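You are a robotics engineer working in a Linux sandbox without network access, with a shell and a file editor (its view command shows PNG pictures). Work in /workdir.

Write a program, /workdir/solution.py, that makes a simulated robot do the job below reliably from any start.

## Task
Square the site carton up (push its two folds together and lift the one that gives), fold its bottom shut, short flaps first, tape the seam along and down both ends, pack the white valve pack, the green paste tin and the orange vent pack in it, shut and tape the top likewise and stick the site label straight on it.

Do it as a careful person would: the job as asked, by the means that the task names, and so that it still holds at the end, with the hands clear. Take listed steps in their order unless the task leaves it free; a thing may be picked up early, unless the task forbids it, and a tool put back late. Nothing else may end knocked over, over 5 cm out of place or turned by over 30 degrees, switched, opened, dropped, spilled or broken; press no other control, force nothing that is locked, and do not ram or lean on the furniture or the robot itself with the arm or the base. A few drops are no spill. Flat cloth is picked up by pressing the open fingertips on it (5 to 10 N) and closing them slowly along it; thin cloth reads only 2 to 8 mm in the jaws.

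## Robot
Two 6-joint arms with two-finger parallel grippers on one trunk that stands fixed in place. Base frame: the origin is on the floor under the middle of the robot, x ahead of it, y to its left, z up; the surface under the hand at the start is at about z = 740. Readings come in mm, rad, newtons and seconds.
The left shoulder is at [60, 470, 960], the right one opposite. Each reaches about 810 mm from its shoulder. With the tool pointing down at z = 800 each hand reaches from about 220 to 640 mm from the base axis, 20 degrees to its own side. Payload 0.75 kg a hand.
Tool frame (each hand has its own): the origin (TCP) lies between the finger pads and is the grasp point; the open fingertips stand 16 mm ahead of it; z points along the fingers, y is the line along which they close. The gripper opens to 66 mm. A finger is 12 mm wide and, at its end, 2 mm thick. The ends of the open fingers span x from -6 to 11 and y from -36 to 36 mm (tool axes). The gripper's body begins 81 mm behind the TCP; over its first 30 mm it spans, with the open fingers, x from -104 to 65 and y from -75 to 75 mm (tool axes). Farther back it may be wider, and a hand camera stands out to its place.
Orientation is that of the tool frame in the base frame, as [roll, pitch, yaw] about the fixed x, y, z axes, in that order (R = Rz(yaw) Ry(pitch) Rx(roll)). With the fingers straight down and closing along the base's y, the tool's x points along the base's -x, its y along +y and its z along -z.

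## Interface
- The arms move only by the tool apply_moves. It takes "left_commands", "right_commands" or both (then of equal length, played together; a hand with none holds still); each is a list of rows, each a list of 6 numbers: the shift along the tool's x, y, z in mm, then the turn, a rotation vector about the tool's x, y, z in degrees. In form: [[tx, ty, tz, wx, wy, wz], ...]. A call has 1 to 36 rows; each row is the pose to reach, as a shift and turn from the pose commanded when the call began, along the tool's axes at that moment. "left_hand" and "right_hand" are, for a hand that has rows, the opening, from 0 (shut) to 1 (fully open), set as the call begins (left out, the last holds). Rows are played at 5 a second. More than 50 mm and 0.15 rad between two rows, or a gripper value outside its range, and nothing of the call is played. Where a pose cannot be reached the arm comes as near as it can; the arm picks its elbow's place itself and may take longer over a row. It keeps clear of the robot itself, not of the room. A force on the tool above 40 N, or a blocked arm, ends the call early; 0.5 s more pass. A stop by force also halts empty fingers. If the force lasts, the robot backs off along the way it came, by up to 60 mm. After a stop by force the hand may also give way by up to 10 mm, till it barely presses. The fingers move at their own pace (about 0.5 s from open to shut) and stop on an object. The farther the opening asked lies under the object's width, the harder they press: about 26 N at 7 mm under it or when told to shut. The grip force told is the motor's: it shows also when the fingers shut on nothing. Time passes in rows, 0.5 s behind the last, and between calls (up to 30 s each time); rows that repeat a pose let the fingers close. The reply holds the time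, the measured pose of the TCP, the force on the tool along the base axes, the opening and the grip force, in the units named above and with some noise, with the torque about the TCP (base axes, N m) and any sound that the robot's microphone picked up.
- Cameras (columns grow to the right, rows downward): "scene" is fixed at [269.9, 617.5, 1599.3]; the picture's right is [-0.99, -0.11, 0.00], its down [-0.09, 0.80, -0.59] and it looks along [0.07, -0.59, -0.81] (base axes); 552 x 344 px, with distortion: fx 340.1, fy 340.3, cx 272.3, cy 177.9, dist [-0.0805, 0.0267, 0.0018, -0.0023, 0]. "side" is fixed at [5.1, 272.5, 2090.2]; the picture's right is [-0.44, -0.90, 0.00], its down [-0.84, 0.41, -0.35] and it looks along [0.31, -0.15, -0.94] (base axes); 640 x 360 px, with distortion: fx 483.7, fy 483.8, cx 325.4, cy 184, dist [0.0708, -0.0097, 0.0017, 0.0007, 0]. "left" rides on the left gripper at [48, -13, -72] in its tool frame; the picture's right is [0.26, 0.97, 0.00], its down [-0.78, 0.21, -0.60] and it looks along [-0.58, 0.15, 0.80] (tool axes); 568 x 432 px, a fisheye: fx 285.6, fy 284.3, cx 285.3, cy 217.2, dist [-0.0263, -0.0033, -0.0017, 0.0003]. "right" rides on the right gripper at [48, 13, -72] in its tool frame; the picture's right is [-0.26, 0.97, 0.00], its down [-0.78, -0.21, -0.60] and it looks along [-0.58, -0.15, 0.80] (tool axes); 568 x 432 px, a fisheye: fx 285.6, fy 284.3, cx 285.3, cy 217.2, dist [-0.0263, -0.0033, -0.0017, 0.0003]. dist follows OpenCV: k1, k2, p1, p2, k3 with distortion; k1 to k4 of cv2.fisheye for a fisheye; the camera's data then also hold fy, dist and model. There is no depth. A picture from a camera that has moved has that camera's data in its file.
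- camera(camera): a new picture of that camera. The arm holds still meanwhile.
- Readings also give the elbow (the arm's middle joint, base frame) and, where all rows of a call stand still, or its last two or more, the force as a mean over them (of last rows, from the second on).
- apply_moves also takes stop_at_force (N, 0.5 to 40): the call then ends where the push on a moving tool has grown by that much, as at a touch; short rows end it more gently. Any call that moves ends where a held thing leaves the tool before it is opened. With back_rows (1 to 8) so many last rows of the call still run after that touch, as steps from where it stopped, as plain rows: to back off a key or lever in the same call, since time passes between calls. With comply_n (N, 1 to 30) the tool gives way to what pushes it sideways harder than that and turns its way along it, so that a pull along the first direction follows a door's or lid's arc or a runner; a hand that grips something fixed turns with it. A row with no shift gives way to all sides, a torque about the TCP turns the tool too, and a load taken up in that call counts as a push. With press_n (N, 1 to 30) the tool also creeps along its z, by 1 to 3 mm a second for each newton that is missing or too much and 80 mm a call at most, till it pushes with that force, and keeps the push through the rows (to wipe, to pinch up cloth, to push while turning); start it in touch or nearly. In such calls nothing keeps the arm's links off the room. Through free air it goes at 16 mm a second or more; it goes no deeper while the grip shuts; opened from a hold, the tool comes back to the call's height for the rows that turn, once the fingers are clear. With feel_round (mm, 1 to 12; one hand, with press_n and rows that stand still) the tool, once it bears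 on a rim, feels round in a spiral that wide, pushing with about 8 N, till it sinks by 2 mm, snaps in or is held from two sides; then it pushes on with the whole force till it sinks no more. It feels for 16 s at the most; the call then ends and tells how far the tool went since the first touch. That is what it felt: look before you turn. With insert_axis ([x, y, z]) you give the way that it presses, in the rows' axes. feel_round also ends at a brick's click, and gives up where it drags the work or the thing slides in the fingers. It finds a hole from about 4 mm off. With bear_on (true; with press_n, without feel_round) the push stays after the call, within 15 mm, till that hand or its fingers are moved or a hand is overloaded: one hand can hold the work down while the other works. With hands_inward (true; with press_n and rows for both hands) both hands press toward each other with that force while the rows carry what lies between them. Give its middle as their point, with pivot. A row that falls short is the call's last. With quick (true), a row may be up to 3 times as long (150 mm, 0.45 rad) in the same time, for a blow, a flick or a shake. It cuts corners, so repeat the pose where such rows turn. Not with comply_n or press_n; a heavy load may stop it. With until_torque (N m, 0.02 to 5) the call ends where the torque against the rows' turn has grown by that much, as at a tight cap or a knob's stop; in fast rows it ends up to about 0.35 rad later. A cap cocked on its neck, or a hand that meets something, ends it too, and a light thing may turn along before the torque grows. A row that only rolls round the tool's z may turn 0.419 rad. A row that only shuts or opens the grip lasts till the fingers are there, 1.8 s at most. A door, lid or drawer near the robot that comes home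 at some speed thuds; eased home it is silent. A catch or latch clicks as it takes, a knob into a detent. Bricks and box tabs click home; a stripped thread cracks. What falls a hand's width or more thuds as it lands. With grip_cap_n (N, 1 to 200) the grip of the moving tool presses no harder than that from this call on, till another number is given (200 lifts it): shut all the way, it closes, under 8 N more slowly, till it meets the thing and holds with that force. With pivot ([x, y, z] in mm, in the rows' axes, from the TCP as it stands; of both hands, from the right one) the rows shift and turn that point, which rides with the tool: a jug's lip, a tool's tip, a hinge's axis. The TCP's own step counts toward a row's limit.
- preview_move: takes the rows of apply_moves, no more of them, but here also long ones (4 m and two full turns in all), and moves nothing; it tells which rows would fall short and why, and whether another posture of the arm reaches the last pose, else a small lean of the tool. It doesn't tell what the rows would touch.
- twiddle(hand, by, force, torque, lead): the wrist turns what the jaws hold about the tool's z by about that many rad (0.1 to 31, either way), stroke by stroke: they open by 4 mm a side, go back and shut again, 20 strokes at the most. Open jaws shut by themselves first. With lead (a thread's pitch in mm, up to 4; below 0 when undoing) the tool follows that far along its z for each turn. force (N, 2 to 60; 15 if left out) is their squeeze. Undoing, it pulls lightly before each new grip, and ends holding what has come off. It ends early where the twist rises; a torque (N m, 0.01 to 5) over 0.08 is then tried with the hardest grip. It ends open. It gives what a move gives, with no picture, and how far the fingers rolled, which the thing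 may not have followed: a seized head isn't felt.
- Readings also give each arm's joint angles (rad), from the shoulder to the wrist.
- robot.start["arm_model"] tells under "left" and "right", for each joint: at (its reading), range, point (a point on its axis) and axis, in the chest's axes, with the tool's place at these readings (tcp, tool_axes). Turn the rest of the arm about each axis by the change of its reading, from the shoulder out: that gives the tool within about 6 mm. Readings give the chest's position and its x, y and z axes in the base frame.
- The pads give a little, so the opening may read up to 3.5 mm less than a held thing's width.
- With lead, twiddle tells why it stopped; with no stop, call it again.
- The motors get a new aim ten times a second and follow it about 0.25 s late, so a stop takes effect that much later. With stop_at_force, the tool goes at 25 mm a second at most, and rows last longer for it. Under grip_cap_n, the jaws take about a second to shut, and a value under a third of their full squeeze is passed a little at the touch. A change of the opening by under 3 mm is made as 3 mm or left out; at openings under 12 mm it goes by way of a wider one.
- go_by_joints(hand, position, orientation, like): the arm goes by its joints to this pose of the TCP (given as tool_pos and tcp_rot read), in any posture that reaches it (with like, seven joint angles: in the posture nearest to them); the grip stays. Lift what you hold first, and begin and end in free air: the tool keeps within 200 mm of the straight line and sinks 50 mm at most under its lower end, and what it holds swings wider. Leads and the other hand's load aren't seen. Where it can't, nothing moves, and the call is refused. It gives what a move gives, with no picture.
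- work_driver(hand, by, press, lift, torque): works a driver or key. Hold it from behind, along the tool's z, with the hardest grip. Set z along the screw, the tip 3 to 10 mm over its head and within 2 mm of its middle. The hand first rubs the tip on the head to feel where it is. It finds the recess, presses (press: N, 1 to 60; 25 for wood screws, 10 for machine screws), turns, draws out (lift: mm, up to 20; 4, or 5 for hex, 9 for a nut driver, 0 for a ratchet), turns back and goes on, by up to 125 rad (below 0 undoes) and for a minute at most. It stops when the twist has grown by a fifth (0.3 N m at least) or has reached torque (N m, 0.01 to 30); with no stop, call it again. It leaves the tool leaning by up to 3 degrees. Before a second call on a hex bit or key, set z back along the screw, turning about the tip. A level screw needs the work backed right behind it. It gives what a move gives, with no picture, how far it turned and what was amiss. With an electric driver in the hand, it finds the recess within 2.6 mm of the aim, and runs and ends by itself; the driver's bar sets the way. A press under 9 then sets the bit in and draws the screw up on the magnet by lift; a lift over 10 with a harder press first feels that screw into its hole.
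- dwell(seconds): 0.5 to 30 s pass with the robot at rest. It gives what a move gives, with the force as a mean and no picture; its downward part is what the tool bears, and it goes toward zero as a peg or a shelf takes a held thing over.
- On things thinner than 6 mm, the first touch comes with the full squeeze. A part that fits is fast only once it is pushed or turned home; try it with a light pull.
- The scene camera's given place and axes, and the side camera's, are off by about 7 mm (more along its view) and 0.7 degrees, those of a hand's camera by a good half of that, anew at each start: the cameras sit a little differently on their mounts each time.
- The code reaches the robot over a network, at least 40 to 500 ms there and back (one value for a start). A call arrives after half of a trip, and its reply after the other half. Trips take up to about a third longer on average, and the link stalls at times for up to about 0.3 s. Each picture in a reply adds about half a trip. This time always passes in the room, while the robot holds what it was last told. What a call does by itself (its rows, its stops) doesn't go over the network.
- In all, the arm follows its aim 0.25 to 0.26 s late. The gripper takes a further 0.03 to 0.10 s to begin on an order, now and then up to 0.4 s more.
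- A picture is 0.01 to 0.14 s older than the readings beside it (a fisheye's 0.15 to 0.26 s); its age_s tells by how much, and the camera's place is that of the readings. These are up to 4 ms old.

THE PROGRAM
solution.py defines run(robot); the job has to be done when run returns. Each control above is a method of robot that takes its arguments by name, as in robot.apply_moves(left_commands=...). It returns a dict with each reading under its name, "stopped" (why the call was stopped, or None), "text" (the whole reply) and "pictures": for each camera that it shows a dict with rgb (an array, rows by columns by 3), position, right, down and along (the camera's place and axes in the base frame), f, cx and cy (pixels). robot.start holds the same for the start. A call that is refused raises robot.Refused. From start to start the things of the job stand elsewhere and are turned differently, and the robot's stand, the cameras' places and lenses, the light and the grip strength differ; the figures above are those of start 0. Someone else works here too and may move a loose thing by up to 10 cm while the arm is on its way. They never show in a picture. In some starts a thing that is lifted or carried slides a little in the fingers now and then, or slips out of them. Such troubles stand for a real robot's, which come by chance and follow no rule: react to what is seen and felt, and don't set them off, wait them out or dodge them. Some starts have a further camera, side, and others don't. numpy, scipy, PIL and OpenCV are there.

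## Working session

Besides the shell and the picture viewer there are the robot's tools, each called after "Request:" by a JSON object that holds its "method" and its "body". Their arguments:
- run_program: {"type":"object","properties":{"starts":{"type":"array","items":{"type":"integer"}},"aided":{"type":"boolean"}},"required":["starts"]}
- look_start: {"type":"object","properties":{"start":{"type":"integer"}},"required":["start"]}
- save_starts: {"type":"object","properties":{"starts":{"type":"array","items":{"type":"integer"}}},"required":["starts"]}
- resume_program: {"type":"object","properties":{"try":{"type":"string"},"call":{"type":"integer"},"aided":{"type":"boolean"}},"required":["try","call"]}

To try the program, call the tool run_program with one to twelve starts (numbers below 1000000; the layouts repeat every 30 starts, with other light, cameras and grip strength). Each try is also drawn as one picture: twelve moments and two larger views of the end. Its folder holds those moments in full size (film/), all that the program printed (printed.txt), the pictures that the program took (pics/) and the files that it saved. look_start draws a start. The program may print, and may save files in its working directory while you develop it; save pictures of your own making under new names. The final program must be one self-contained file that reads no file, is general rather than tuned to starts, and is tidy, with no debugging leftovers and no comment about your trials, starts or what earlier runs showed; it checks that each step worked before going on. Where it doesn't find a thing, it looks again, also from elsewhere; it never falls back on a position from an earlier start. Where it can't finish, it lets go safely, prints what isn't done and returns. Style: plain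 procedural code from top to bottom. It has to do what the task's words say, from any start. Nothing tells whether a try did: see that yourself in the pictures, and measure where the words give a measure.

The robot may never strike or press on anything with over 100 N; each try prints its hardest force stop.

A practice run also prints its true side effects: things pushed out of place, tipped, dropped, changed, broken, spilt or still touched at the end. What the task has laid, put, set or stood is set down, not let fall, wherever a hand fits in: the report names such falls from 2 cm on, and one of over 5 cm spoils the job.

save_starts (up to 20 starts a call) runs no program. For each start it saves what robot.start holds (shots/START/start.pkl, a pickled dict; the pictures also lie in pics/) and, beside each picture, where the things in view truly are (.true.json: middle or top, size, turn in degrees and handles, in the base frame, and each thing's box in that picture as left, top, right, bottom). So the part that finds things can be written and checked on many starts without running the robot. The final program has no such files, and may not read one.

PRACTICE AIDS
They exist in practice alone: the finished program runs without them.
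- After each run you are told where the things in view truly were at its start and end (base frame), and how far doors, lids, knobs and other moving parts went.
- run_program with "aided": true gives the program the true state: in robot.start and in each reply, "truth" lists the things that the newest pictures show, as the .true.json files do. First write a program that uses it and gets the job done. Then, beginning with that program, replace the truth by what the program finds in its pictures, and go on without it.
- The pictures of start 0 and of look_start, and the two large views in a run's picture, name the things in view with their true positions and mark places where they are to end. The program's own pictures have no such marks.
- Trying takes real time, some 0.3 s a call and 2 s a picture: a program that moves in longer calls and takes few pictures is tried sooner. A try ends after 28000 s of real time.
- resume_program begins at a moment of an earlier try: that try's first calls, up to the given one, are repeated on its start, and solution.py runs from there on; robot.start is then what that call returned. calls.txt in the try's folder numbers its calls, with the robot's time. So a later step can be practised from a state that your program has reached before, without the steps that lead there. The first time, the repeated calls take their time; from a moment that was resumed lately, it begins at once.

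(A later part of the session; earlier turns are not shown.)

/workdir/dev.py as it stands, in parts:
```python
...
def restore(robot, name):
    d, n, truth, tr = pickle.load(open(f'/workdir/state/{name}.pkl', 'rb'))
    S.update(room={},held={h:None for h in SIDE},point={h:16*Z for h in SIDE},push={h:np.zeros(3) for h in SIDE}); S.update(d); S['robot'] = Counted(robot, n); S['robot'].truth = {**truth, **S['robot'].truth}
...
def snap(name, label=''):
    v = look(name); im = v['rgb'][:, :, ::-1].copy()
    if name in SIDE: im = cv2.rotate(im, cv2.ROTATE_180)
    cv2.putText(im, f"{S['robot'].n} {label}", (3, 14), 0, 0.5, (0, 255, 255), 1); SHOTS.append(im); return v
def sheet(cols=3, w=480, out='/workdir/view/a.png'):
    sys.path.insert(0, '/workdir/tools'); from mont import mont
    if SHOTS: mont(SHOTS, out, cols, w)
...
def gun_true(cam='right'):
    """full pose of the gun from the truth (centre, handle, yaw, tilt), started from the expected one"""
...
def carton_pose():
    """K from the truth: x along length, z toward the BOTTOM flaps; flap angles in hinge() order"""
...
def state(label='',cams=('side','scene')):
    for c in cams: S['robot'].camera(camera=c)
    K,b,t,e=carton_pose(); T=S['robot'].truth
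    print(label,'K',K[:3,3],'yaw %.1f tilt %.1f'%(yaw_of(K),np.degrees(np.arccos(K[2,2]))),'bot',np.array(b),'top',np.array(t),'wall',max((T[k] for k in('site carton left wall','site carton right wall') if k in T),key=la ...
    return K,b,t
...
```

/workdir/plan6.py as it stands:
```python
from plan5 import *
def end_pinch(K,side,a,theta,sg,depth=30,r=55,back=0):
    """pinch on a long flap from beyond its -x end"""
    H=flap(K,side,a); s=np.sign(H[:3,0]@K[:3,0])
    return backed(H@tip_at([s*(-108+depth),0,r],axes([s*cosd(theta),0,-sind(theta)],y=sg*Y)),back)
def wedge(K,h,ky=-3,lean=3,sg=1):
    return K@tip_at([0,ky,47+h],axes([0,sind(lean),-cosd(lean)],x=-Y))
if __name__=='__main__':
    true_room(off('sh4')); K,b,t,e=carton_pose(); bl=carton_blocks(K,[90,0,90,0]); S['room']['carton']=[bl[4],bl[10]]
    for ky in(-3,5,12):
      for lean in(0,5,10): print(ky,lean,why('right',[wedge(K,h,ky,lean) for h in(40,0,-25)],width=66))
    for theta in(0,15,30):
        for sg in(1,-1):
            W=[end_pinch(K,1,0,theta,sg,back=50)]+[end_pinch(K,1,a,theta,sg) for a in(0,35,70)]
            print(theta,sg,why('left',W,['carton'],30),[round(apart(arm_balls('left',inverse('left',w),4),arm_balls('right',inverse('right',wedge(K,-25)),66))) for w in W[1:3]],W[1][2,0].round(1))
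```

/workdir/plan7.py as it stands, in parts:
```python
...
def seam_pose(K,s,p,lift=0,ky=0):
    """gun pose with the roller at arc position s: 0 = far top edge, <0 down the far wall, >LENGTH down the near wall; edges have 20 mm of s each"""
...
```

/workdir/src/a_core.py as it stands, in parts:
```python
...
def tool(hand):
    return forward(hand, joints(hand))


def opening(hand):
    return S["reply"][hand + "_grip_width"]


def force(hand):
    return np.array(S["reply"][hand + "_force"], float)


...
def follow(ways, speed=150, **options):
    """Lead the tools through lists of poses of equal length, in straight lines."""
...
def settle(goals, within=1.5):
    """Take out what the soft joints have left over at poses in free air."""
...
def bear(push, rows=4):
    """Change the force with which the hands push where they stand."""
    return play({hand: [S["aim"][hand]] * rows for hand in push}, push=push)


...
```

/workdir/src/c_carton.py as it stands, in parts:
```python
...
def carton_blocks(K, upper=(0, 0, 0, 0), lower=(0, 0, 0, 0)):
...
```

View /workdir/view/a.png

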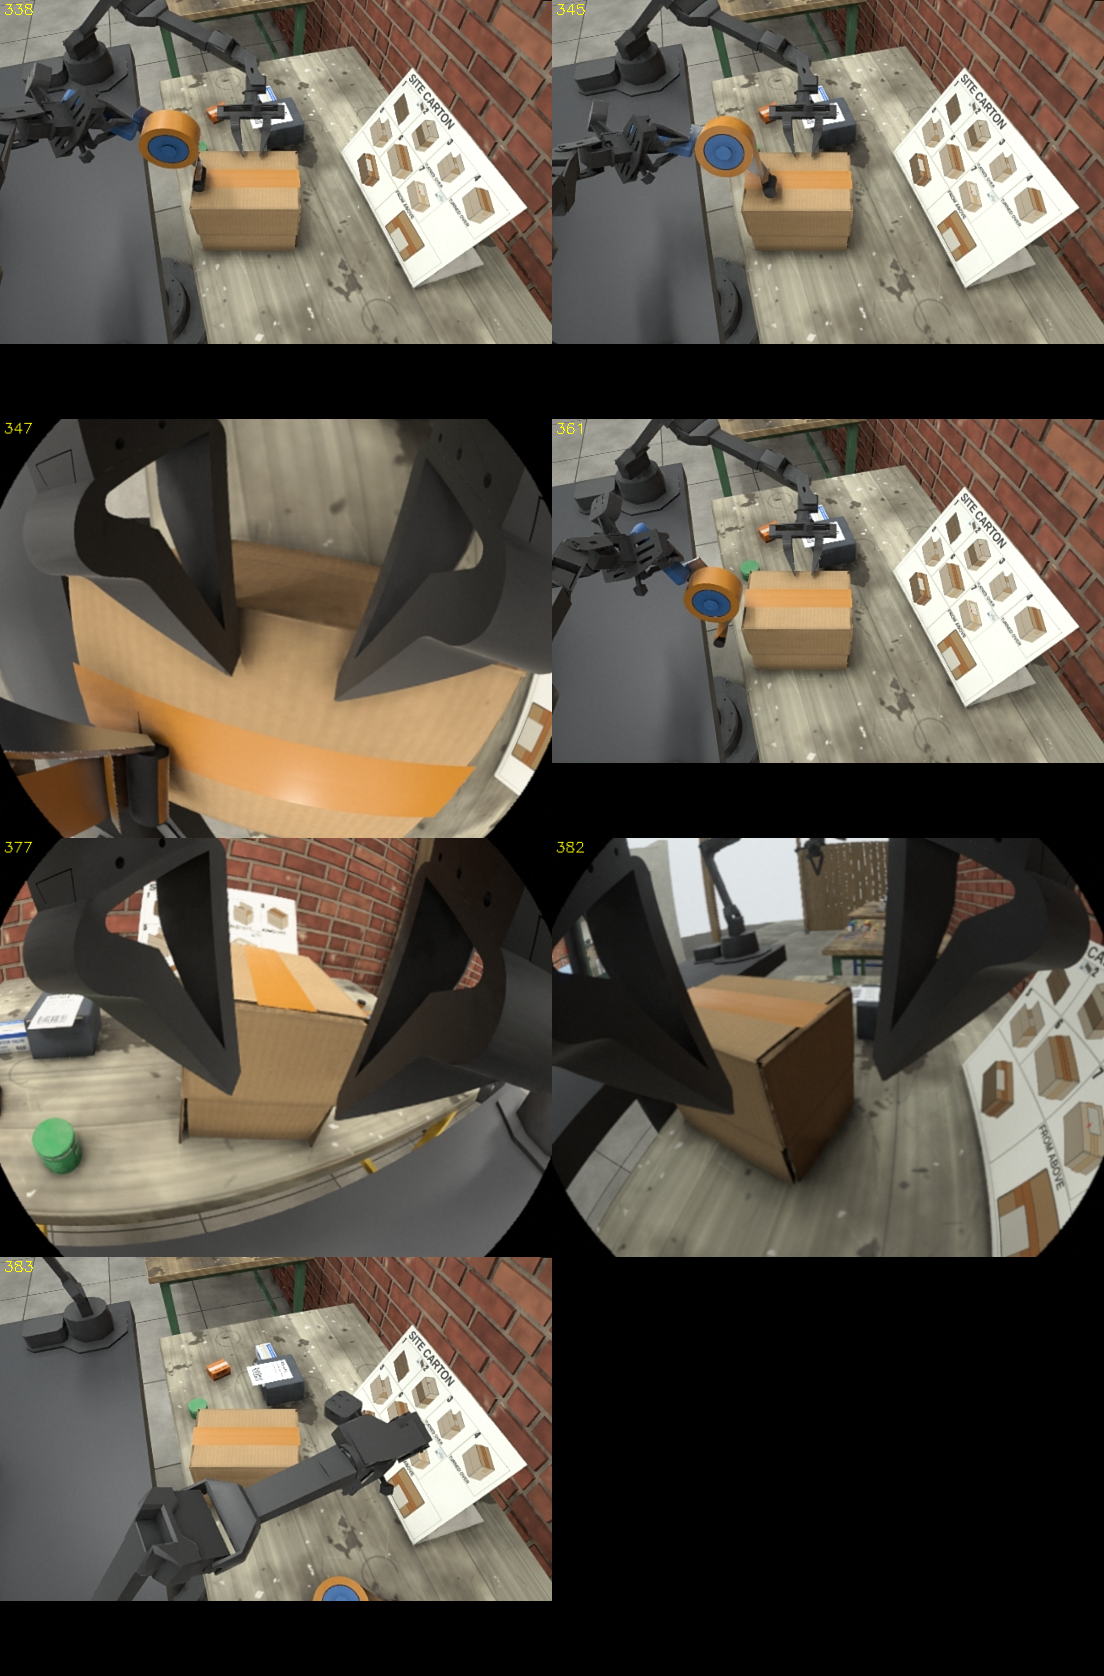

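```bash
cd /workdir
cat > solution.py <<'E'
import sys; sys.path.insert(0,'/workdir')
from plan7 import *
def run(robot):
    restore(robot,'tp4'); L,R='left','right'
    K,b,t=state('start'); S['room']['carton']=carton_blocks(K,b,t); g=S['grasp']; f=K[:3,0]
    W=lambda s,p,lift=0: seam_pose(K,s,p,lift)@g
    def rep(l):
        G=gun_true(); S['robot'].camera(camera='side'); K2,b,t,e=carton_pose(); print(l,'roller',at(inv(K2)@G,[141,-50,0]),'pitch %.1f'%np.degrees(np.arctan2(-G[2,0],G[2,1])),'w',opening(R),'F',force(R)@K[:3,:3],'arm',at(inv(K)@tool(R)@inv(g),[141,-50,0]),'K',(K2-K)[:3,3])
    bear({L:-15*Z})
    for p in(75,92):
        follow({R:[W(-75,p,15)]},50); settle({R:W(-75,p,15)}); rep(f'p{p} off')
        follow({R:[W(-75,p)]},20,push={R:0*Z})
        for F in(3,6,10):
            bear({R:-F*f}); follow({R:[W(-45,p)]},20,push={R:-F*f}); rep(f' F{F} up'); follow({R:[W(-75,p)]},30,push={R:-F*f})
        bear({R:0*Z}); follow({R:[W(-75,p,15)]},50)
    rep('end'); snap('scene'); sheet(1,552)
E
```

```text
(no output)
```

Request:
{"method": "resume_program", "body": {"try": "035_start4", "call": 295, "aided": true}}

```text
start 4: the program ran to its end; ended at 576 s after 54 calls; force stops 0; side effects: site carton back bottom is still touched; site carton front bottom is still touched; site gun is still touched; picture: runs/037_start4/film.png
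truly, at the start (base frame, mm): site carton middle [415.0, -75.0, 742.0], turned -90.0 degrees; white valve pack middle [558.0, 272.0, 759.0], turned -89.0 degrees; site carton inside top [370.0, -75.0, 818.0], turned -90.0 degrees; green paste tin middle [315.0, 92.0, 758.0], turned 2.0 degrees; orange vent pack middle [402.0, 265.0, 756.0], turned -163.0 degrees; site label middle [530.0, 150.0, 815.0], turned -90.0 degrees; label feeder middle [556.0, 150.0, 777.0], turned -90.0 degrees; site carton left bottom flap middle [330.0, -40.0, 748.0], turned to 0.0 degrees (shut 90.0, open 0.0); site carton front bottom flap middle [326.0, -75.0, 742.0], turned to 0.0 degrees (shut 90.0, open 0.0); site carton back bottom flap middle [326.0, -225.0, 751.0], turned to 0.0 degrees (shut 90.0, open 0.0); site carton left wall middle [415.0, -40.0, 748.0], turned to 2.0 degrees (shut 90.0, open 0.0); site carton right bottom flap middle [330.0, -260.0, 744.0], turned to -0.0 degrees (shut 90.0, open 0.0); site carton back wall middle [415.0, -225.0, 751.0], turned to 178.0 degrees (shut 90.0, open 0.0); site carton right wall middle [415.0, -260.0, 744.0], turned to 2.0 degrees (shut 90.0, open 0.0); site carton left top flap middle [500.0, -40.0, 748.0], turned to 0.0 degrees (shut 90.0, open 0.0); site carton front top flap middle [504.0, -75.0, 742.0], turned to 0.0 degrees (shut 90.0, open 0.0)
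truly, at the end (base frame, mm): site carton middle [379.0, -203.0, 866.0], turned -17.0 degrees; white valve pack middle [558.0, 272.0, 759.0], turned -89.0 degrees; site carton inside top [401.0, -129.0, 911.0], turned -17.0 degrees; green paste tin middle [315.0, 125.0, 758.0], turned 9.0 degrees; orange vent pack middle [402.0, 265.0, 756.0], turned -163.0 degrees; site label middle [530.0, 151.0, 815.0], turned -91.0 degrees; site carton left bottom flap middle [331.0, -107.0, 913.0], turned to 90.0 degrees (shut 90.0, open 0.0); site carton left wall middle [294.0, -96.0, 866.0], turned to 90.4 degrees (shut 90.0, open 0.0); site carton back bottom flap middle [412.0, -92.0, 917.0], turned to 90.3 degrees (shut 90.0, open 0.0); blue tape gun middle [587.0, -184.0, 1006.0], turned 112.0 degrees; site carton front bottom flap middle [390.0, -166.0, 917.0], turned to 90.3 degrees (shut 90.0, open 0.0); site carton back wall middle [423.0, -55.0, 866.0], turned to 89.6 degrees (shut 90.0, open 0.0); site carton right bottom flap middle [471.0, -151.0, 913.0], turned to 90.0 degrees (shut 90.0, open 0.0); site carton left top flap middle [302.0, -98.0, 782.0], turned to 12.0 degrees (shut 90.0, open 0.0); site carton back top flap middle [423.0, -54.0, 778.0], turned to -3.0 degrees (shut 90.0, open 0.0); site carton front top flap middle [379.0, -202.0, 778.0], turned to 0.7 degrees (shut 90.0, open 0.0)
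truly, parts that move: site carton left bottom flap turns from 90 (shut) to 0 (open) degrees: 0 at the start, 0 to 90 on the way, 90 at the end; site carton front bottom flap turns from 90 (shut) to 0 (open) degrees: 0 at the start, 0 to 90.3 on the way, 90.3 at the end; site carton back bottom flap turns from 90 (shut) to 0 (open) degrees: 0 at the start, 0 to 90.3 on the way, 90.3 at the end; site carton left wall turns from 90 (shut) to 0 (open) degrees: 2 at the start, 2 to 90.4 on the way, 90.4 at the end; site carton right bottom flap turns from 90 (shut) to 0 (open) degrees: -0 at the start, -0 to 90 on the way, 90 at the end; site carton back wall turns from 90 (shut) to 0 (open) degrees: 178 at the start, 89.6 to 178 on the way, 89.6 at the end; site carton right wall turns from 90 (shut) to 0 (open) degrees: 2 at the start, 2 to 90.4 on the way, 90.4 at the end; site carton left top flap turns from 90 (shut) to 0 (open) degrees: 0 at the start, 0 to 12 on the way, 12 at the end
start K [ 401.5 -128.9  866.3] yaw -17.1 tilt 0.1 bot [89.8 90.  89.8 90.1] top [ 0.4 -2.5 12.   0.3] wall 90.4 err 1 
p75 off roller [142.    0.   -1.4] pitch 74.8 w 21.8 F [10.3  9.5 -2.5] arm [143.2   0.3  -1.4] K [-0.  0.  0.]
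 F3 up roller [124.7   1.4  26.4] pitch 74.4 w 21.8 F [ 4.4  1.9 -9.3] arm [123.5   0.3  26.4] K [-0.1 -0.2  0.1]
 F6 up roller [125.5   4.6  24.3] pitch 73.0 w 21.8 F [  4.8   1.5 -10.2] arm [118.1   2.5  24.8] K [-0.9 -0.7  0.4]
  [call 317 ['heard: rip'] ]
 F10 up roller [124.5  10.7  27.9] pitch 70.3 w 22.6 F [ 4.3 -1.7 -9.7] arm [106.5   9.1  27.8] K [-1.1 -0.7  0.4]
  [call 321 ['heard: snap'] ]
p92 off roller [144.6   1.5  -7. ] pitch 91.5 w 21.8 F [16.  11.3  0.6] arm [143.4   0.4  -5. ] K [-0.4 -0.   0.1]
 F3 up roller [126.    1.3  30.8] pitch 90.2 w 21.8 F [-11.  -10.2 -10.3] arm [121.8   2.1  33.2] K [-0.4 -0.   0.1]
 F6 up roller [125.2   6.   30. ] pitch 89.2 w 21.8 F [ -8.4 -10.3 -11. ] arm [117.5   6.4  32.7] K [-0.4 -0.   0.1]
  [call 341 ['heard: rip'] ]
 F10 up roller [125.6  13.8  27.7] pitch 86.2 w 22.9 F [-2.1 -6.7 -7.7] arm [106.2  11.   32.5] K [-0.5 -0.2  0. ]
  [call 344 ['heard: rip'] ]
end roller [141.2   4.6  -0.2] pitch 91.1 w 21.8 F [-12.3  -8.6  -9.1] arm [138.6   1.    3.6] K [-0.5 -0.1  0. ]
```

```bash
cd /workdir && ls && wc -l src/*.py *.py
```

```text
__pycache__
dev.py
exp.py
lib0.py
pics
plan1.py
plan2.py
plan3.py
plan4.py
plan5.py
plan6.py
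plan7.py
runs
shots
solution.py
src
start0
state
tools
view
  510 src/a_core.py
  138 src/b_room.py
   31 src/c_carton.py
  110 dev.py
   10 exp.py
   94 lib0.py
   20 plan1.py
   19 plan2.py
   22 plan3.py
   16 plan4.py
   36 plan5.py
   15 plan6.py
   18 plan7.py
   16 solution.py
 1055 total
```

```bash
cd /workdir && cat src/a_core.py
```

```text
import re

import numpy as np
import cv2
from scipy.optimize import least_squares
from scipy.spatial.transform import Rotation

X, Y, Z = np.eye(3)
BENCH = 740.0
SIDE = {"left": -1, "right": 1}
S = {}  # what the program knows: readings, calibration, the things on the bench


class Trouble(Exception):
    """A step did not work and cannot be made good."""


# ---------------------------------------------------------------- geometry

def unit(v):
    v = np.asarray(v, float)
    return v / np.linalg.norm(v)


def pose(p, R=None):
    T = np.eye(4)
    T[:3, 3] = p
    if R is not None:
        T[:3, :3] = R
    return T


def inv(T):
    return pose(-T[:3, :3].T @ T[:3, 3], T[:3, :3].T)


def at(T, points):
    return np.asarray(points, float) @ T[:3, :3].T + T[:3, 3]


def turn(degrees):
    return Rotation.from_rotvec(np.radians(np.asarray(degrees, float))).as_matrix()


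def angles(R):
    return np.degrees(Rotation.from_matrix(R).as_rotvec())


def rot_z(a):
    c, s = np.cos(a), np.sin(a)
    return np.array([[c, -s, 0], [s, c, 0], [0, 0, 1.0]])


def rot_y(a):
    c, s = np.cos(a), np.sin(a)
    return np.array([[c, 0, s], [0, 1.0, 0], [-s, 0, c]])


def sind(a):
    return np.sin(np.radians(a))


def cosd(a):
    return np.cos(np.radians(a))


def wrap(a, period=360.0):
    return (a + period / 2) % period - period / 2


def placed(x, y, yaw, z=BENCH):
    return pose([x, y, z], rot_z(np.radians(yaw)))


def yaw_of(T):
    return np.degrees(np.arctan2(T[1, 0], T[0, 0]))


def axes(z, x=None, y=None):
    """The orientation that points along z, with its x (or y) as near to the given one as can be."""
    z = unit(z)
    if x is None:
        x = np.cross(y, z)
    x = unit(x - z * np.dot(x, z))
    return np.column_stack([x, np.cross(z, x), z])


def shifted(T, d):
    return pose(T[:3, 3] + d, T[:3, :3])


def turned(T, point, degrees):
    R = turn(degrees)
    return pose(point + R @ (T[:3, 3] - point), R @ T[:3, :3])


def tip_at(point, R):
    """The tool pose that has the fingertips at a point."""
    return pose(np.asarray(point, float) - 16 * R[:, 2], R)


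def gap(A, B):
    """Shift (mm) and turn (degrees) from pose A to pose B, in base axes."""
    return np.r_[B[:3, 3] - A[:3, 3], angles(B[:3, :3] @ A[:3, :3].T)]


def between(A, B, t):
    d = gap(A, B) * t
    return pose(A[:3, 3] + d[:3], turn(d[3:]) @ A[:3, :3])


# ---------------------------------------------------------------- the arms

LOW = np.array([-3.054, -1.815, 0.035, -3.054, 0.0, -3.054])
HIGH = np.array([3.054, 1.2217, 3.1067, 3.054, 2.199, 3.054])
SOFTNESS = np.radians([0.8, 0.165, 0.13, 0.8, 0.48, 0.9])  # per N m
FRICTION = np.radians([0.13, 0.66, 0.42, 0.16, 0.2, 0.17])
PARKED = np.radians([-12.0, -14.0, 98.0, 0.0, 92.0, 0.0])


def links(hand, q):
    """Frames of the upper arm, the forearm, the wrist and the tool."""
    s = SIDE[hand]
    upper = pose([60, -470 * s, 960], rot_z(s * q[0]) @ rot_y(q[1]))
    fore = upper @ pose([60, 0, 300], rot_y(q[2]))
    wrist = fore @ pose([0, 0, 300], rot_z(s * q[3]) @ rot_y(q[4]))
    return upper, fore, wrist, wrist @ pose([0, 0, 200], rot_z(s * q[5]))


def forward(hand, q):
    return links(hand, q)[3]


def inverse(hand, T):
    """Joint angles for a tool pose, with the wrist bent forward; None where the arm is too short."""
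    s = SIDE[hand]
    w = T[:3, 3] - 200 * T[:3, 2] - [60, -470 * s, 960]
    out, upper = np.hypot(w[0], w[1]), np.hypot(60, 300)
    c = (w @ w - upper ** 2 - 300 ** 2) / (600 * upper)
    if abs(c) > 1:
        return None
    bend, crank = np.arccos(c), np.arctan2(60, 300)
    waist = np.arctan2(w[1], w[0])
    shoulder = np.arctan2(out, w[2]) - np.arctan2(300 * np.sin(bend), upper + 300 * np.cos(bend)) - crank
    M = (rot_z(waist) @ rot_y(shoulder + bend + crank)).T @ T[:3, :3]
    return np.array([s * waist, shoulder, bend + crank, s * np.arctan2(M[1, 2], M[0, 2]),
                     np.arccos(np.clip(M[2, 2], -1, 1)), s * np.arctan2(M[2, 1], -M[2, 0])])


def leeway(q):
    """Degrees left to the nearest joint limit, the stretched elbow or the stretched wrist."""
    if q is None:
        return -90.0
    return np.degrees(min((q - LOW).min(), (HIGH - q).min(), (q[2] - 0.4) / 2))


def sag(hand, q, push=np.zeros(3)):
    """How far the joints give under the arm's weight, its load and a push (N) that it exerts."""
    s = SIDE[hand]
    upper, fore, wrist, tool = links(hand, q)
    axis = np.array([s * Z, upper[:3, 1], fore[:3, 1], s * fore[:3, 2], wrist[:3, 1], s * wrist[:3, 2]])
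    lever = np.zeros((6, 3))
    lever[:2] += 5.9 * upper[:3, 2] + upper[:3, 0]
    lever[:3] += 3.3 * fore[:3, 2]
    lever += 0.65 * wrist[:3, 2] - 0.1 * tool[:3, 0]
    weight, centre = S["load"][hand]
    origin = np.array([upper[:3, 3]] * 2 + [fore[:3, 3]] + [wrist[:3, 3]] * 3)
    lever += weight * (at(tool, centre) - origin) / 1000
    torque = np.cross(lever, -Z) - np.cross(at(tool, S["point"][hand]) - origin, push) / 1000
    return SOFTNESS * (torque * axis).sum(1)


def read_pose(reply, hand):
    return pose(reply[hand + "_tool_pos"], Rotation.from_euler("xyz", reply[hand + "_tcp_rot"]).as_matrix())


def joints(hand):
    """The true joint angles, from the last reading."""
    return S["read"][hand] + S["offset"][hand]


def tool(hand):
    return forward(hand, joints(hand))


def opening(hand):
    return S["reply"][hand + "_grip_width"]


def force(hand):
    return np.array(S["reply"][hand + "_force"], float)


def take_readings(reply):
    S["reply"] = {k: v for k, v in reply.items() if k != "pictures"}
    for hand in SIDE:
        told = np.array(reply[hand + "_joint angles"])[[0, 1, 3, 4, 5, 6]]
        fine = inverse(hand, read_pose(reply, hand))
        S["read"][hand] = fine if fine is not None and np.abs(fine - told).max() < 0.02 else told


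def trust_reading(hand):
    """In free air the reading shows where the motors are aimed."""
    q = S["read"][hand]
    S["command"][hand] = forward(hand, q - sag(hand, q) + FRICTION * S["drag"][hand])
    S["aim"][hand], S["push"][hand] = joints(hand), np.zeros(3)


def commands(hand, path, push):
    """Motor poses that bring the true tool along a path of joint angles, against sag and friction."""
    out, before, drag = [], S["aim"][hand], S["drag"][hand]
    for q, now in zip(path, np.linspace(S["push"][hand], push, len(path) + 1)[1:]):
        drag = np.clip(drag + (q - before) / 0.002, -1, 1)
        before = q
        out.append((forward(hand, q - S["offset"][hand] - sag(hand, q, now) + FRICTION * drag), drag, q, now))
    return out


def play(paths, grip=None, push=None, **options):
    """Play joint paths of equal length, a row a point. Returns why they were stopped, or None.

    The hands named in push bear on something, with a force that changes steadily to the one given."""
    push = push or {}
    steps = {hand: commands(hand, path, push.get(hand, np.zeros(3))) for hand, path in paths.items()}
    first = {hand: S["command"][hand] for hand in paths}
    rows = {hand: [] for hand in paths}
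    for k in range(len(next(iter(steps.values())))):
        hops = [gap(first[hand], steps[hand][k][0]) for hand in paths]
        parts = int(max(max(np.linalg.norm(d[:3]) / 48, np.linalg.norm(d[3:]) / 8.3) for d in hops)) + 1
        for hand in paths:
            T, *rest = steps[hand][k]
            rows[hand] += [(between(first[hand], T, (i + 1) / parts), *rest) for i in range(parts)]
            first[hand] = T
    total = len(rows[hand])
    size = -(-total // -(-total // 36))
    for k in range(0, total, size):
        call = dict(options)
        for hand in paths:
            moves = [inv(S["command"][hand]) @ T for T, *_ in rows[hand][k:k + size]]
            call[hand + "_commands"] = [np.r_[M[:3, 3], angles(M[:3, :3])].round(3).tolist() for M in moves]
            if grip and hand in grip and k == 0:
                call[hand + "_hand"] = float(np.clip(grip[hand] / 66, 0, 1))
        reply = S["robot"].apply_moves(**call)
        take_readings(reply)
        stopped = reply["stopped"] or ""
        for hand in paths:
            S["command"][hand], S["drag"][hand], S["aim"][hand], S["push"][hand] = rows[hand][k:k + size][-1]
            if stopped or hand not in push:
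                trust_reading(hand)
        if "now the measured" in stopped:
            S["command"] = {hand: read_pose(reply, hand) for hand in SIDE}
        if "held thing left" in stopped and all(S["held"][hand] is None for hand in SIDE if f"{hand} hand" in stopped):
            done = min(k + int(re.search(r"row (\d+)", stopped)[1]), total) - 1
            rest = {hand: [q for _, _, q, _ in rows[hand][done:]] if hand in paths
                    else [S["aim"][hand]] * (total - done) for hand in SIDE}
            return play(rest, push={**{h: S["push"][h] for h in SIDE if h not in paths}, **push}, **options)
        if stopped:
            return stopped
    return None


def paced(paths, speed):
    """Resample joint paths of equal length to rows at a tool speed (mm/s), easing in and out."""
    cost = 0
    for hand, path in paths.items():
        tools = [forward(hand, q) for q in path]
        hops = np.array([gap(a, b) for a, b in zip(tools, tools[1:])])
        cost = np.maximum(cost, np.maximum.reduce([
            np.linalg.norm(hops[:, :3], axis=1), 5.0 * np.linalg.norm(hops[:, 3:], axis=1),
            170 * np.abs(np.diff(path, axis=0)).max(1)]))
    way = np.r_[0, np.cumsum(cost + 1e-6)]
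    count = int(way[-1] / (speed / 5)) + 1
    pace = np.minimum(1.0, 0.4 * np.minimum(np.arange(1, count + 3), np.arange(count + 2, 0, -1)))
    if way[-1] < 8:
        pace = np.ones(1)
    marks = np.cumsum(pace) / pace.sum() * way[-1]
    return {hand: np.column_stack([np.interp(marks, way, column) for column in np.array(path).T])
            for hand, path in paths.items()}


def solved(hand, poses):
    path = [inverse(hand, T) for T in poses]
    if any(leeway(q) < 0 for q in path):
        raise Trouble(f"the {hand} arm cannot reach along its way")


def follow(ways, speed=150, **options):
    """Lead the tools through lists of poses of equal length, in straight lines."""
    paths = {}
    for hand, way in ways.items():
        way = [forward(hand, S["aim"][hand])] + list(way)
        parts = max(1, 12 // (len(way) - 1))
        paths[hand] = solved(hand, way[:1] + [between(a, b, (i + 1) / parts)
                                              for a, b in zip(way, way[1:]) for i in range(parts)])
    return play(paced(paths, speed), **options)


def swing(goals, speed=200, **options):
    """Go to joint angles on a straight line of the joints."""
    return play(paced({hand: np.linspace(S["aim"][hand], q, 16) for hand, q in goals.items()}, speed), **options)


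def settle(goals, within=1.5):
    """Take out what the soft joints have left over at poses in free air."""
    for _ in range(3):
        off = {hand: T for hand, T in goals.items() if np.linalg.norm(gap(tool(hand), T)[:3]) > within}
        if not off:
            return
        play({hand: solved(hand, [T]) for hand, T in off.items()})


def bear(push, rows=4):
    """Change the force with which the hands push where they stand."""
    return play({hand: [S["aim"][hand]] * rows for hand in push}, push=push)


def set_grip(hand, width, rows=3, **options):
    """Work the fingers while the arm stands still."""
    reply = S["robot"].apply_moves(**{hand + "_commands": [[0.0] * 6] * rows,
                                      hand + "_hand": float(np.clip(width / 66, 0, 1))}, **options)
    take_readings(reply)
    return opening(hand)


def begin(robot):
    S.update(robot=robot, read={}, command={}, aim={}, push={}, mount={}, told_mount={}, fixed={}, room={},
             held={hand: None for hand in SIDE})
    for name in ("offset", "drag"):
        S[name] = {hand: np.zeros(6) for hand in SIDE}
    S["load"] = {hand: (0.0, np.zeros(3)) for hand in SIDE}
    S["point"] = {hand: 16 * Z for hand in SIDE}
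    take_readings(robot.start)
    for hand in SIDE:
        S["mount"][hand] = S["told_mount"][hand] = (
            inv(read_pose(robot.start, hand)) @ told_place(robot.start["pictures"][hand]))
        trust_reading(hand)


# ---------------------------------------------------------------- the cameras

def told_place(picture):
    u, _, v = np.linalg.svd(np.column_stack([picture["right"], picture["down"], picture["along"]]))
    return pose(picture["position"], u @ v)


def place_of(view):
    """Where the camera of a picture truly was."""
    name = view["name"]
    if name in SIDE:
        return forward(name, view["read"] + S["offset"][name]) @ S["mount"][name]
    return S["fixed"].get(name, told_place(view))


def look(name):
    """A new picture, with its camera's true place."""
    if name in SIDE:
        take_readings(S["robot"].dwell(seconds=0.5))
    view = dict(S["robot"].camera(camera=name)["pictures"][name], name=name)
    if name in SIDE:
        q = inverse(name, told_place(view) @ inv(S["told_mount"][name]))
        view["read"] = q if q is not None and np.abs(q - S["read"][name]).max() < 0.03 else S["read"][name]
    view["place"] = place_of(view)
    return view


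def project(view, points):
    """Pixels of points in the base frame."""
    points = np.asarray(points, float)
    x, y, z = at(inv(view["place"]), points.reshape(-1, 3)).T
    k = view["dist"]
    if view["model"] == "fisheye":
        r = np.hypot(x, y) + 1e-9
        t = np.arctan2(r, z)
        t2 = np.minimum(t * t, 2.5)
        g = t * (1 + t2 * (k[0] + t2 * (k[1] + t2 * (k[2] + t2 * k[3])))) / r
        u, v = x * g, y * g
    else:
        x, y = x / np.maximum(z, 1.0), y / np.maximum(z, 1.0)
        r2 = np.minimum(x * x + y * y, 1.5)
        g = 1 + r2 * (k[0] + r2 * (k[1] + r2 * k[4]))
        u = x * g + 2 * k[2] * x * y + k[3] * (r2 + 2 * x * x)
        v = y * g + 2 * k[3] * x * y + k[2] * (r2 + 2 * y * y)
    pixels = np.stack([u * view["f"] + view["cx"], v * view["fy"] + view["cy"]], -1)
    return pixels.reshape(points.shape[:-1] + (2,))


def in_picture(view, pixels, rim=4):
    rows, columns = view["rgb"].shape[:2]
    u, v = pixels[..., 0], pixels[..., 1]
    inside = (u > rim) & (v > rim) & (u < columns - 1 - rim) & (v < rows - 1 - rim)
    if view["model"] == "fisheye":
        inside &= np.hypot(u - view["cx"], v - view["cy"]) < 0.98 * view["f"] - rim
    return inside


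def grid(corner, right, down, columns, rows):
    return (np.asarray(corner, float) + np.arange(columns)[None, :, None] * np.asarray(right, float)
            + np.arange(rows)[:, None, None] * np.asarray(down, float))


def sampled(view, points, image=None):
    """What a picture shows at an array (rows, columns, 3) of points, and which of them are in it."""
    pixels = project(view, points).astype(np.float32)
    image = view["rgb"] if image is None else image
    return cv2.remap(image, pixels[..., 0], pixels[..., 1], cv2.INTER_LINEAR), in_picture(view, pixels)


# ---------------------------------------------------------------- calibration

SURVEY = np.radians([[-26, 10, 110, 61, 65, 99], [53, 7, 100, 4, 60, 83], [34, 29, 74, 34, 82, 42],
                     [47, 46, 59, -35, 83, -120], [66, 25, 86, -48, 99, -111], [36, -32, 154, -66, 50, -48],
                     [-57, -23, 141, 54, 66, 8]])


def bench_marks(view):
    """Marks in the grain of the bench: their places on it, their looks and their rays in the camera."""
    eye = view["place"][:3, 3]
    points = grid([230, eye[1] - 450, BENCH], X, Y, 620, 900)
    flat, inside = sampled(view, points)
    inside &= np.linalg.norm(points - eye, axis=2) < 1.9 * (eye[2] - BENCH)
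    grey = cv2.GaussianBlur(cv2.cvtColor(flat, cv2.COLOR_RGB2GRAY), (0, 0), 0.8)
    sift = cv2.SIFT_create(contrastThreshold=0.008, edgeThreshold=8)
    found = sift.detect(grey, cv2.erode(inside.astype(np.uint8), np.ones((9, 9))))
    found = sorted({k.pt: k for k in found}.values(), key=lambda k: -k.response)[:1500]
    if len(found) < 12:
        return None
    for k in found:
        k.angle = 0
    found, looks = sift.compute(grey, found)
    places = points[0, 0] + np.array([[*k.pt, 0] for k in found])
    return places, looks, at(inv(view["place"]), places)


def shared_marks(a, b, reach):
    """Rays to the marks that two pictures have in common."""
    unlike = (a[1] ** 2).sum(1)[:, None] + (b[1] ** 2).sum(1) - 2 * a[1] @ b[1].T
    unlike[np.hypot(a[0][:, :1] - b[0][:, 0], a[0][:, 1:2] - b[0][:, 1]) > reach] = 1e9
    partner, best = unlike.argmin(1), np.partition(unlike, 1, axis=1)
    i = np.flatnonzero((best[:, 0] < 0.7 * best[:, 1]) & (best[:, 0] < 260 ** 2)
                       & (unlike.argmin(0)[partner] == np.arange(len(partner))))
    if len(i) < 12:
        return None
    _, fits = cv2.findHomography(a[0][i, :2], b[0][partner[i], :2], cv2.RANSAC, 1.5)
    if fits is None or fits.sum() < 12:
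        return None
    i = i[fits.ravel() > 0]
    return a[2][i], b[2][partner[i]]


def calibrate(views):
    """Find the joints' offsets and the hand cameras' mounts that make all pictures of the bench agree."""
    spread = np.tile([2, 1, 1, 2, 2, 2, 4, 4, 4, 0.4, 0.4, 0.4], 2)

    def adopt(errors):
        for hand, e in zip(SIDE, errors.reshape(2, 12)):
            S["offset"][hand] = np.radians(e[:6])
            S["mount"][hand] = shifted(pose(np.zeros(3), turn(e[9:])) @ S["told_mount"][hand], e[6:9])
        for view in views:
            view["place"] = place_of(view)

    def mismatch(errors):
        adopt(errors)
        places = np.array([view["place"] for view in views])
        hits, ranges = [], 0
        for index, ray in ((first, rays_a), (second, rays_b)):
            way = np.einsum("nij,nj->ni", places[index, :3, :3], ray)
            way *= ((BENCH - places[index, 2, 3]) / way[:, 2])[:, None]
            hits.append(places[index, :2, 3] + way[:, :2])
            ranges = ranges + np.linalg.norm(way, axis=1)
        return (hits[0] - hits[1]) * (600 / ranges)[:, None]

    errors = np.zeros(24)
    for reach, scales in ((110, (30, 10, 4, 2, 1)), (6, (1, 0.7, 0.7))):
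        marks = [bench_marks(view) for view in views]
        pairs = [(i, j, shared_marks(marks[i], marks[j], reach))
                 for i in range(len(views)) for j in range(i) if marks[i] and marks[j]]
        pairs = [p for p in pairs if p[2]]
        if sum(views[i]["name"] != views[j]["name"] for i, j, _ in pairs) < 2 or len(pairs) < len(views):
            return False
        first, second = (np.concatenate([[p[k]] * len(p[2][0]) for p in pairs]) for k in (0, 1))
        rays_a, rays_b = (np.vstack([p[2][k] for p in pairs]) for k in (0, 1))
        share = np.concatenate([[min(1.0, 30 / len(p[2][0]))] * len(p[2][0]) for p in pairs])
        for scale in scales:
            for _ in range(2):
                miss = mismatch(errors)
                weight = np.repeat(share / (scale ** 2 + (miss ** 2).sum(1)), 2)
                slope = np.column_stack([(mismatch(errors + d) - miss).ravel() * 1e3 for d in np.eye(24) / 1e3])
                errors = errors - np.linalg.solve(slope.T @ (slope * weight[:, None]) + np.diag(spread ** -2.0),
                                                  slope.T @ (miss.ravel() * weight) + errors / spread ** 2)
        left_over = np.median(np.linalg.norm(mismatch(errors), axis=1))
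    for hand in SIDE:
        S["aim"][hand] = joints(hand)
    S["fit"] = (len(pairs), len(first), left_over, errors)
    return left_over < 1.5


def survey():
    """Look the bench over with both hand cameras and calibrate the arms on what they saw."""
    views = []
    swing({hand: PARKED for hand in SIDE})
    for extra in (0.0, 0.12):
        for hand in SIDE:
            for q in SURVEY:
                swing({hand: q - [extra, 0, extra / 2, 0, 0, 2 * extra]})
                views.append(look(hand))
            swing({hand: PARKED})
        if calibrate(views):
            return views
    raise Trouble("the arms could not be calibrated on the bench")
```

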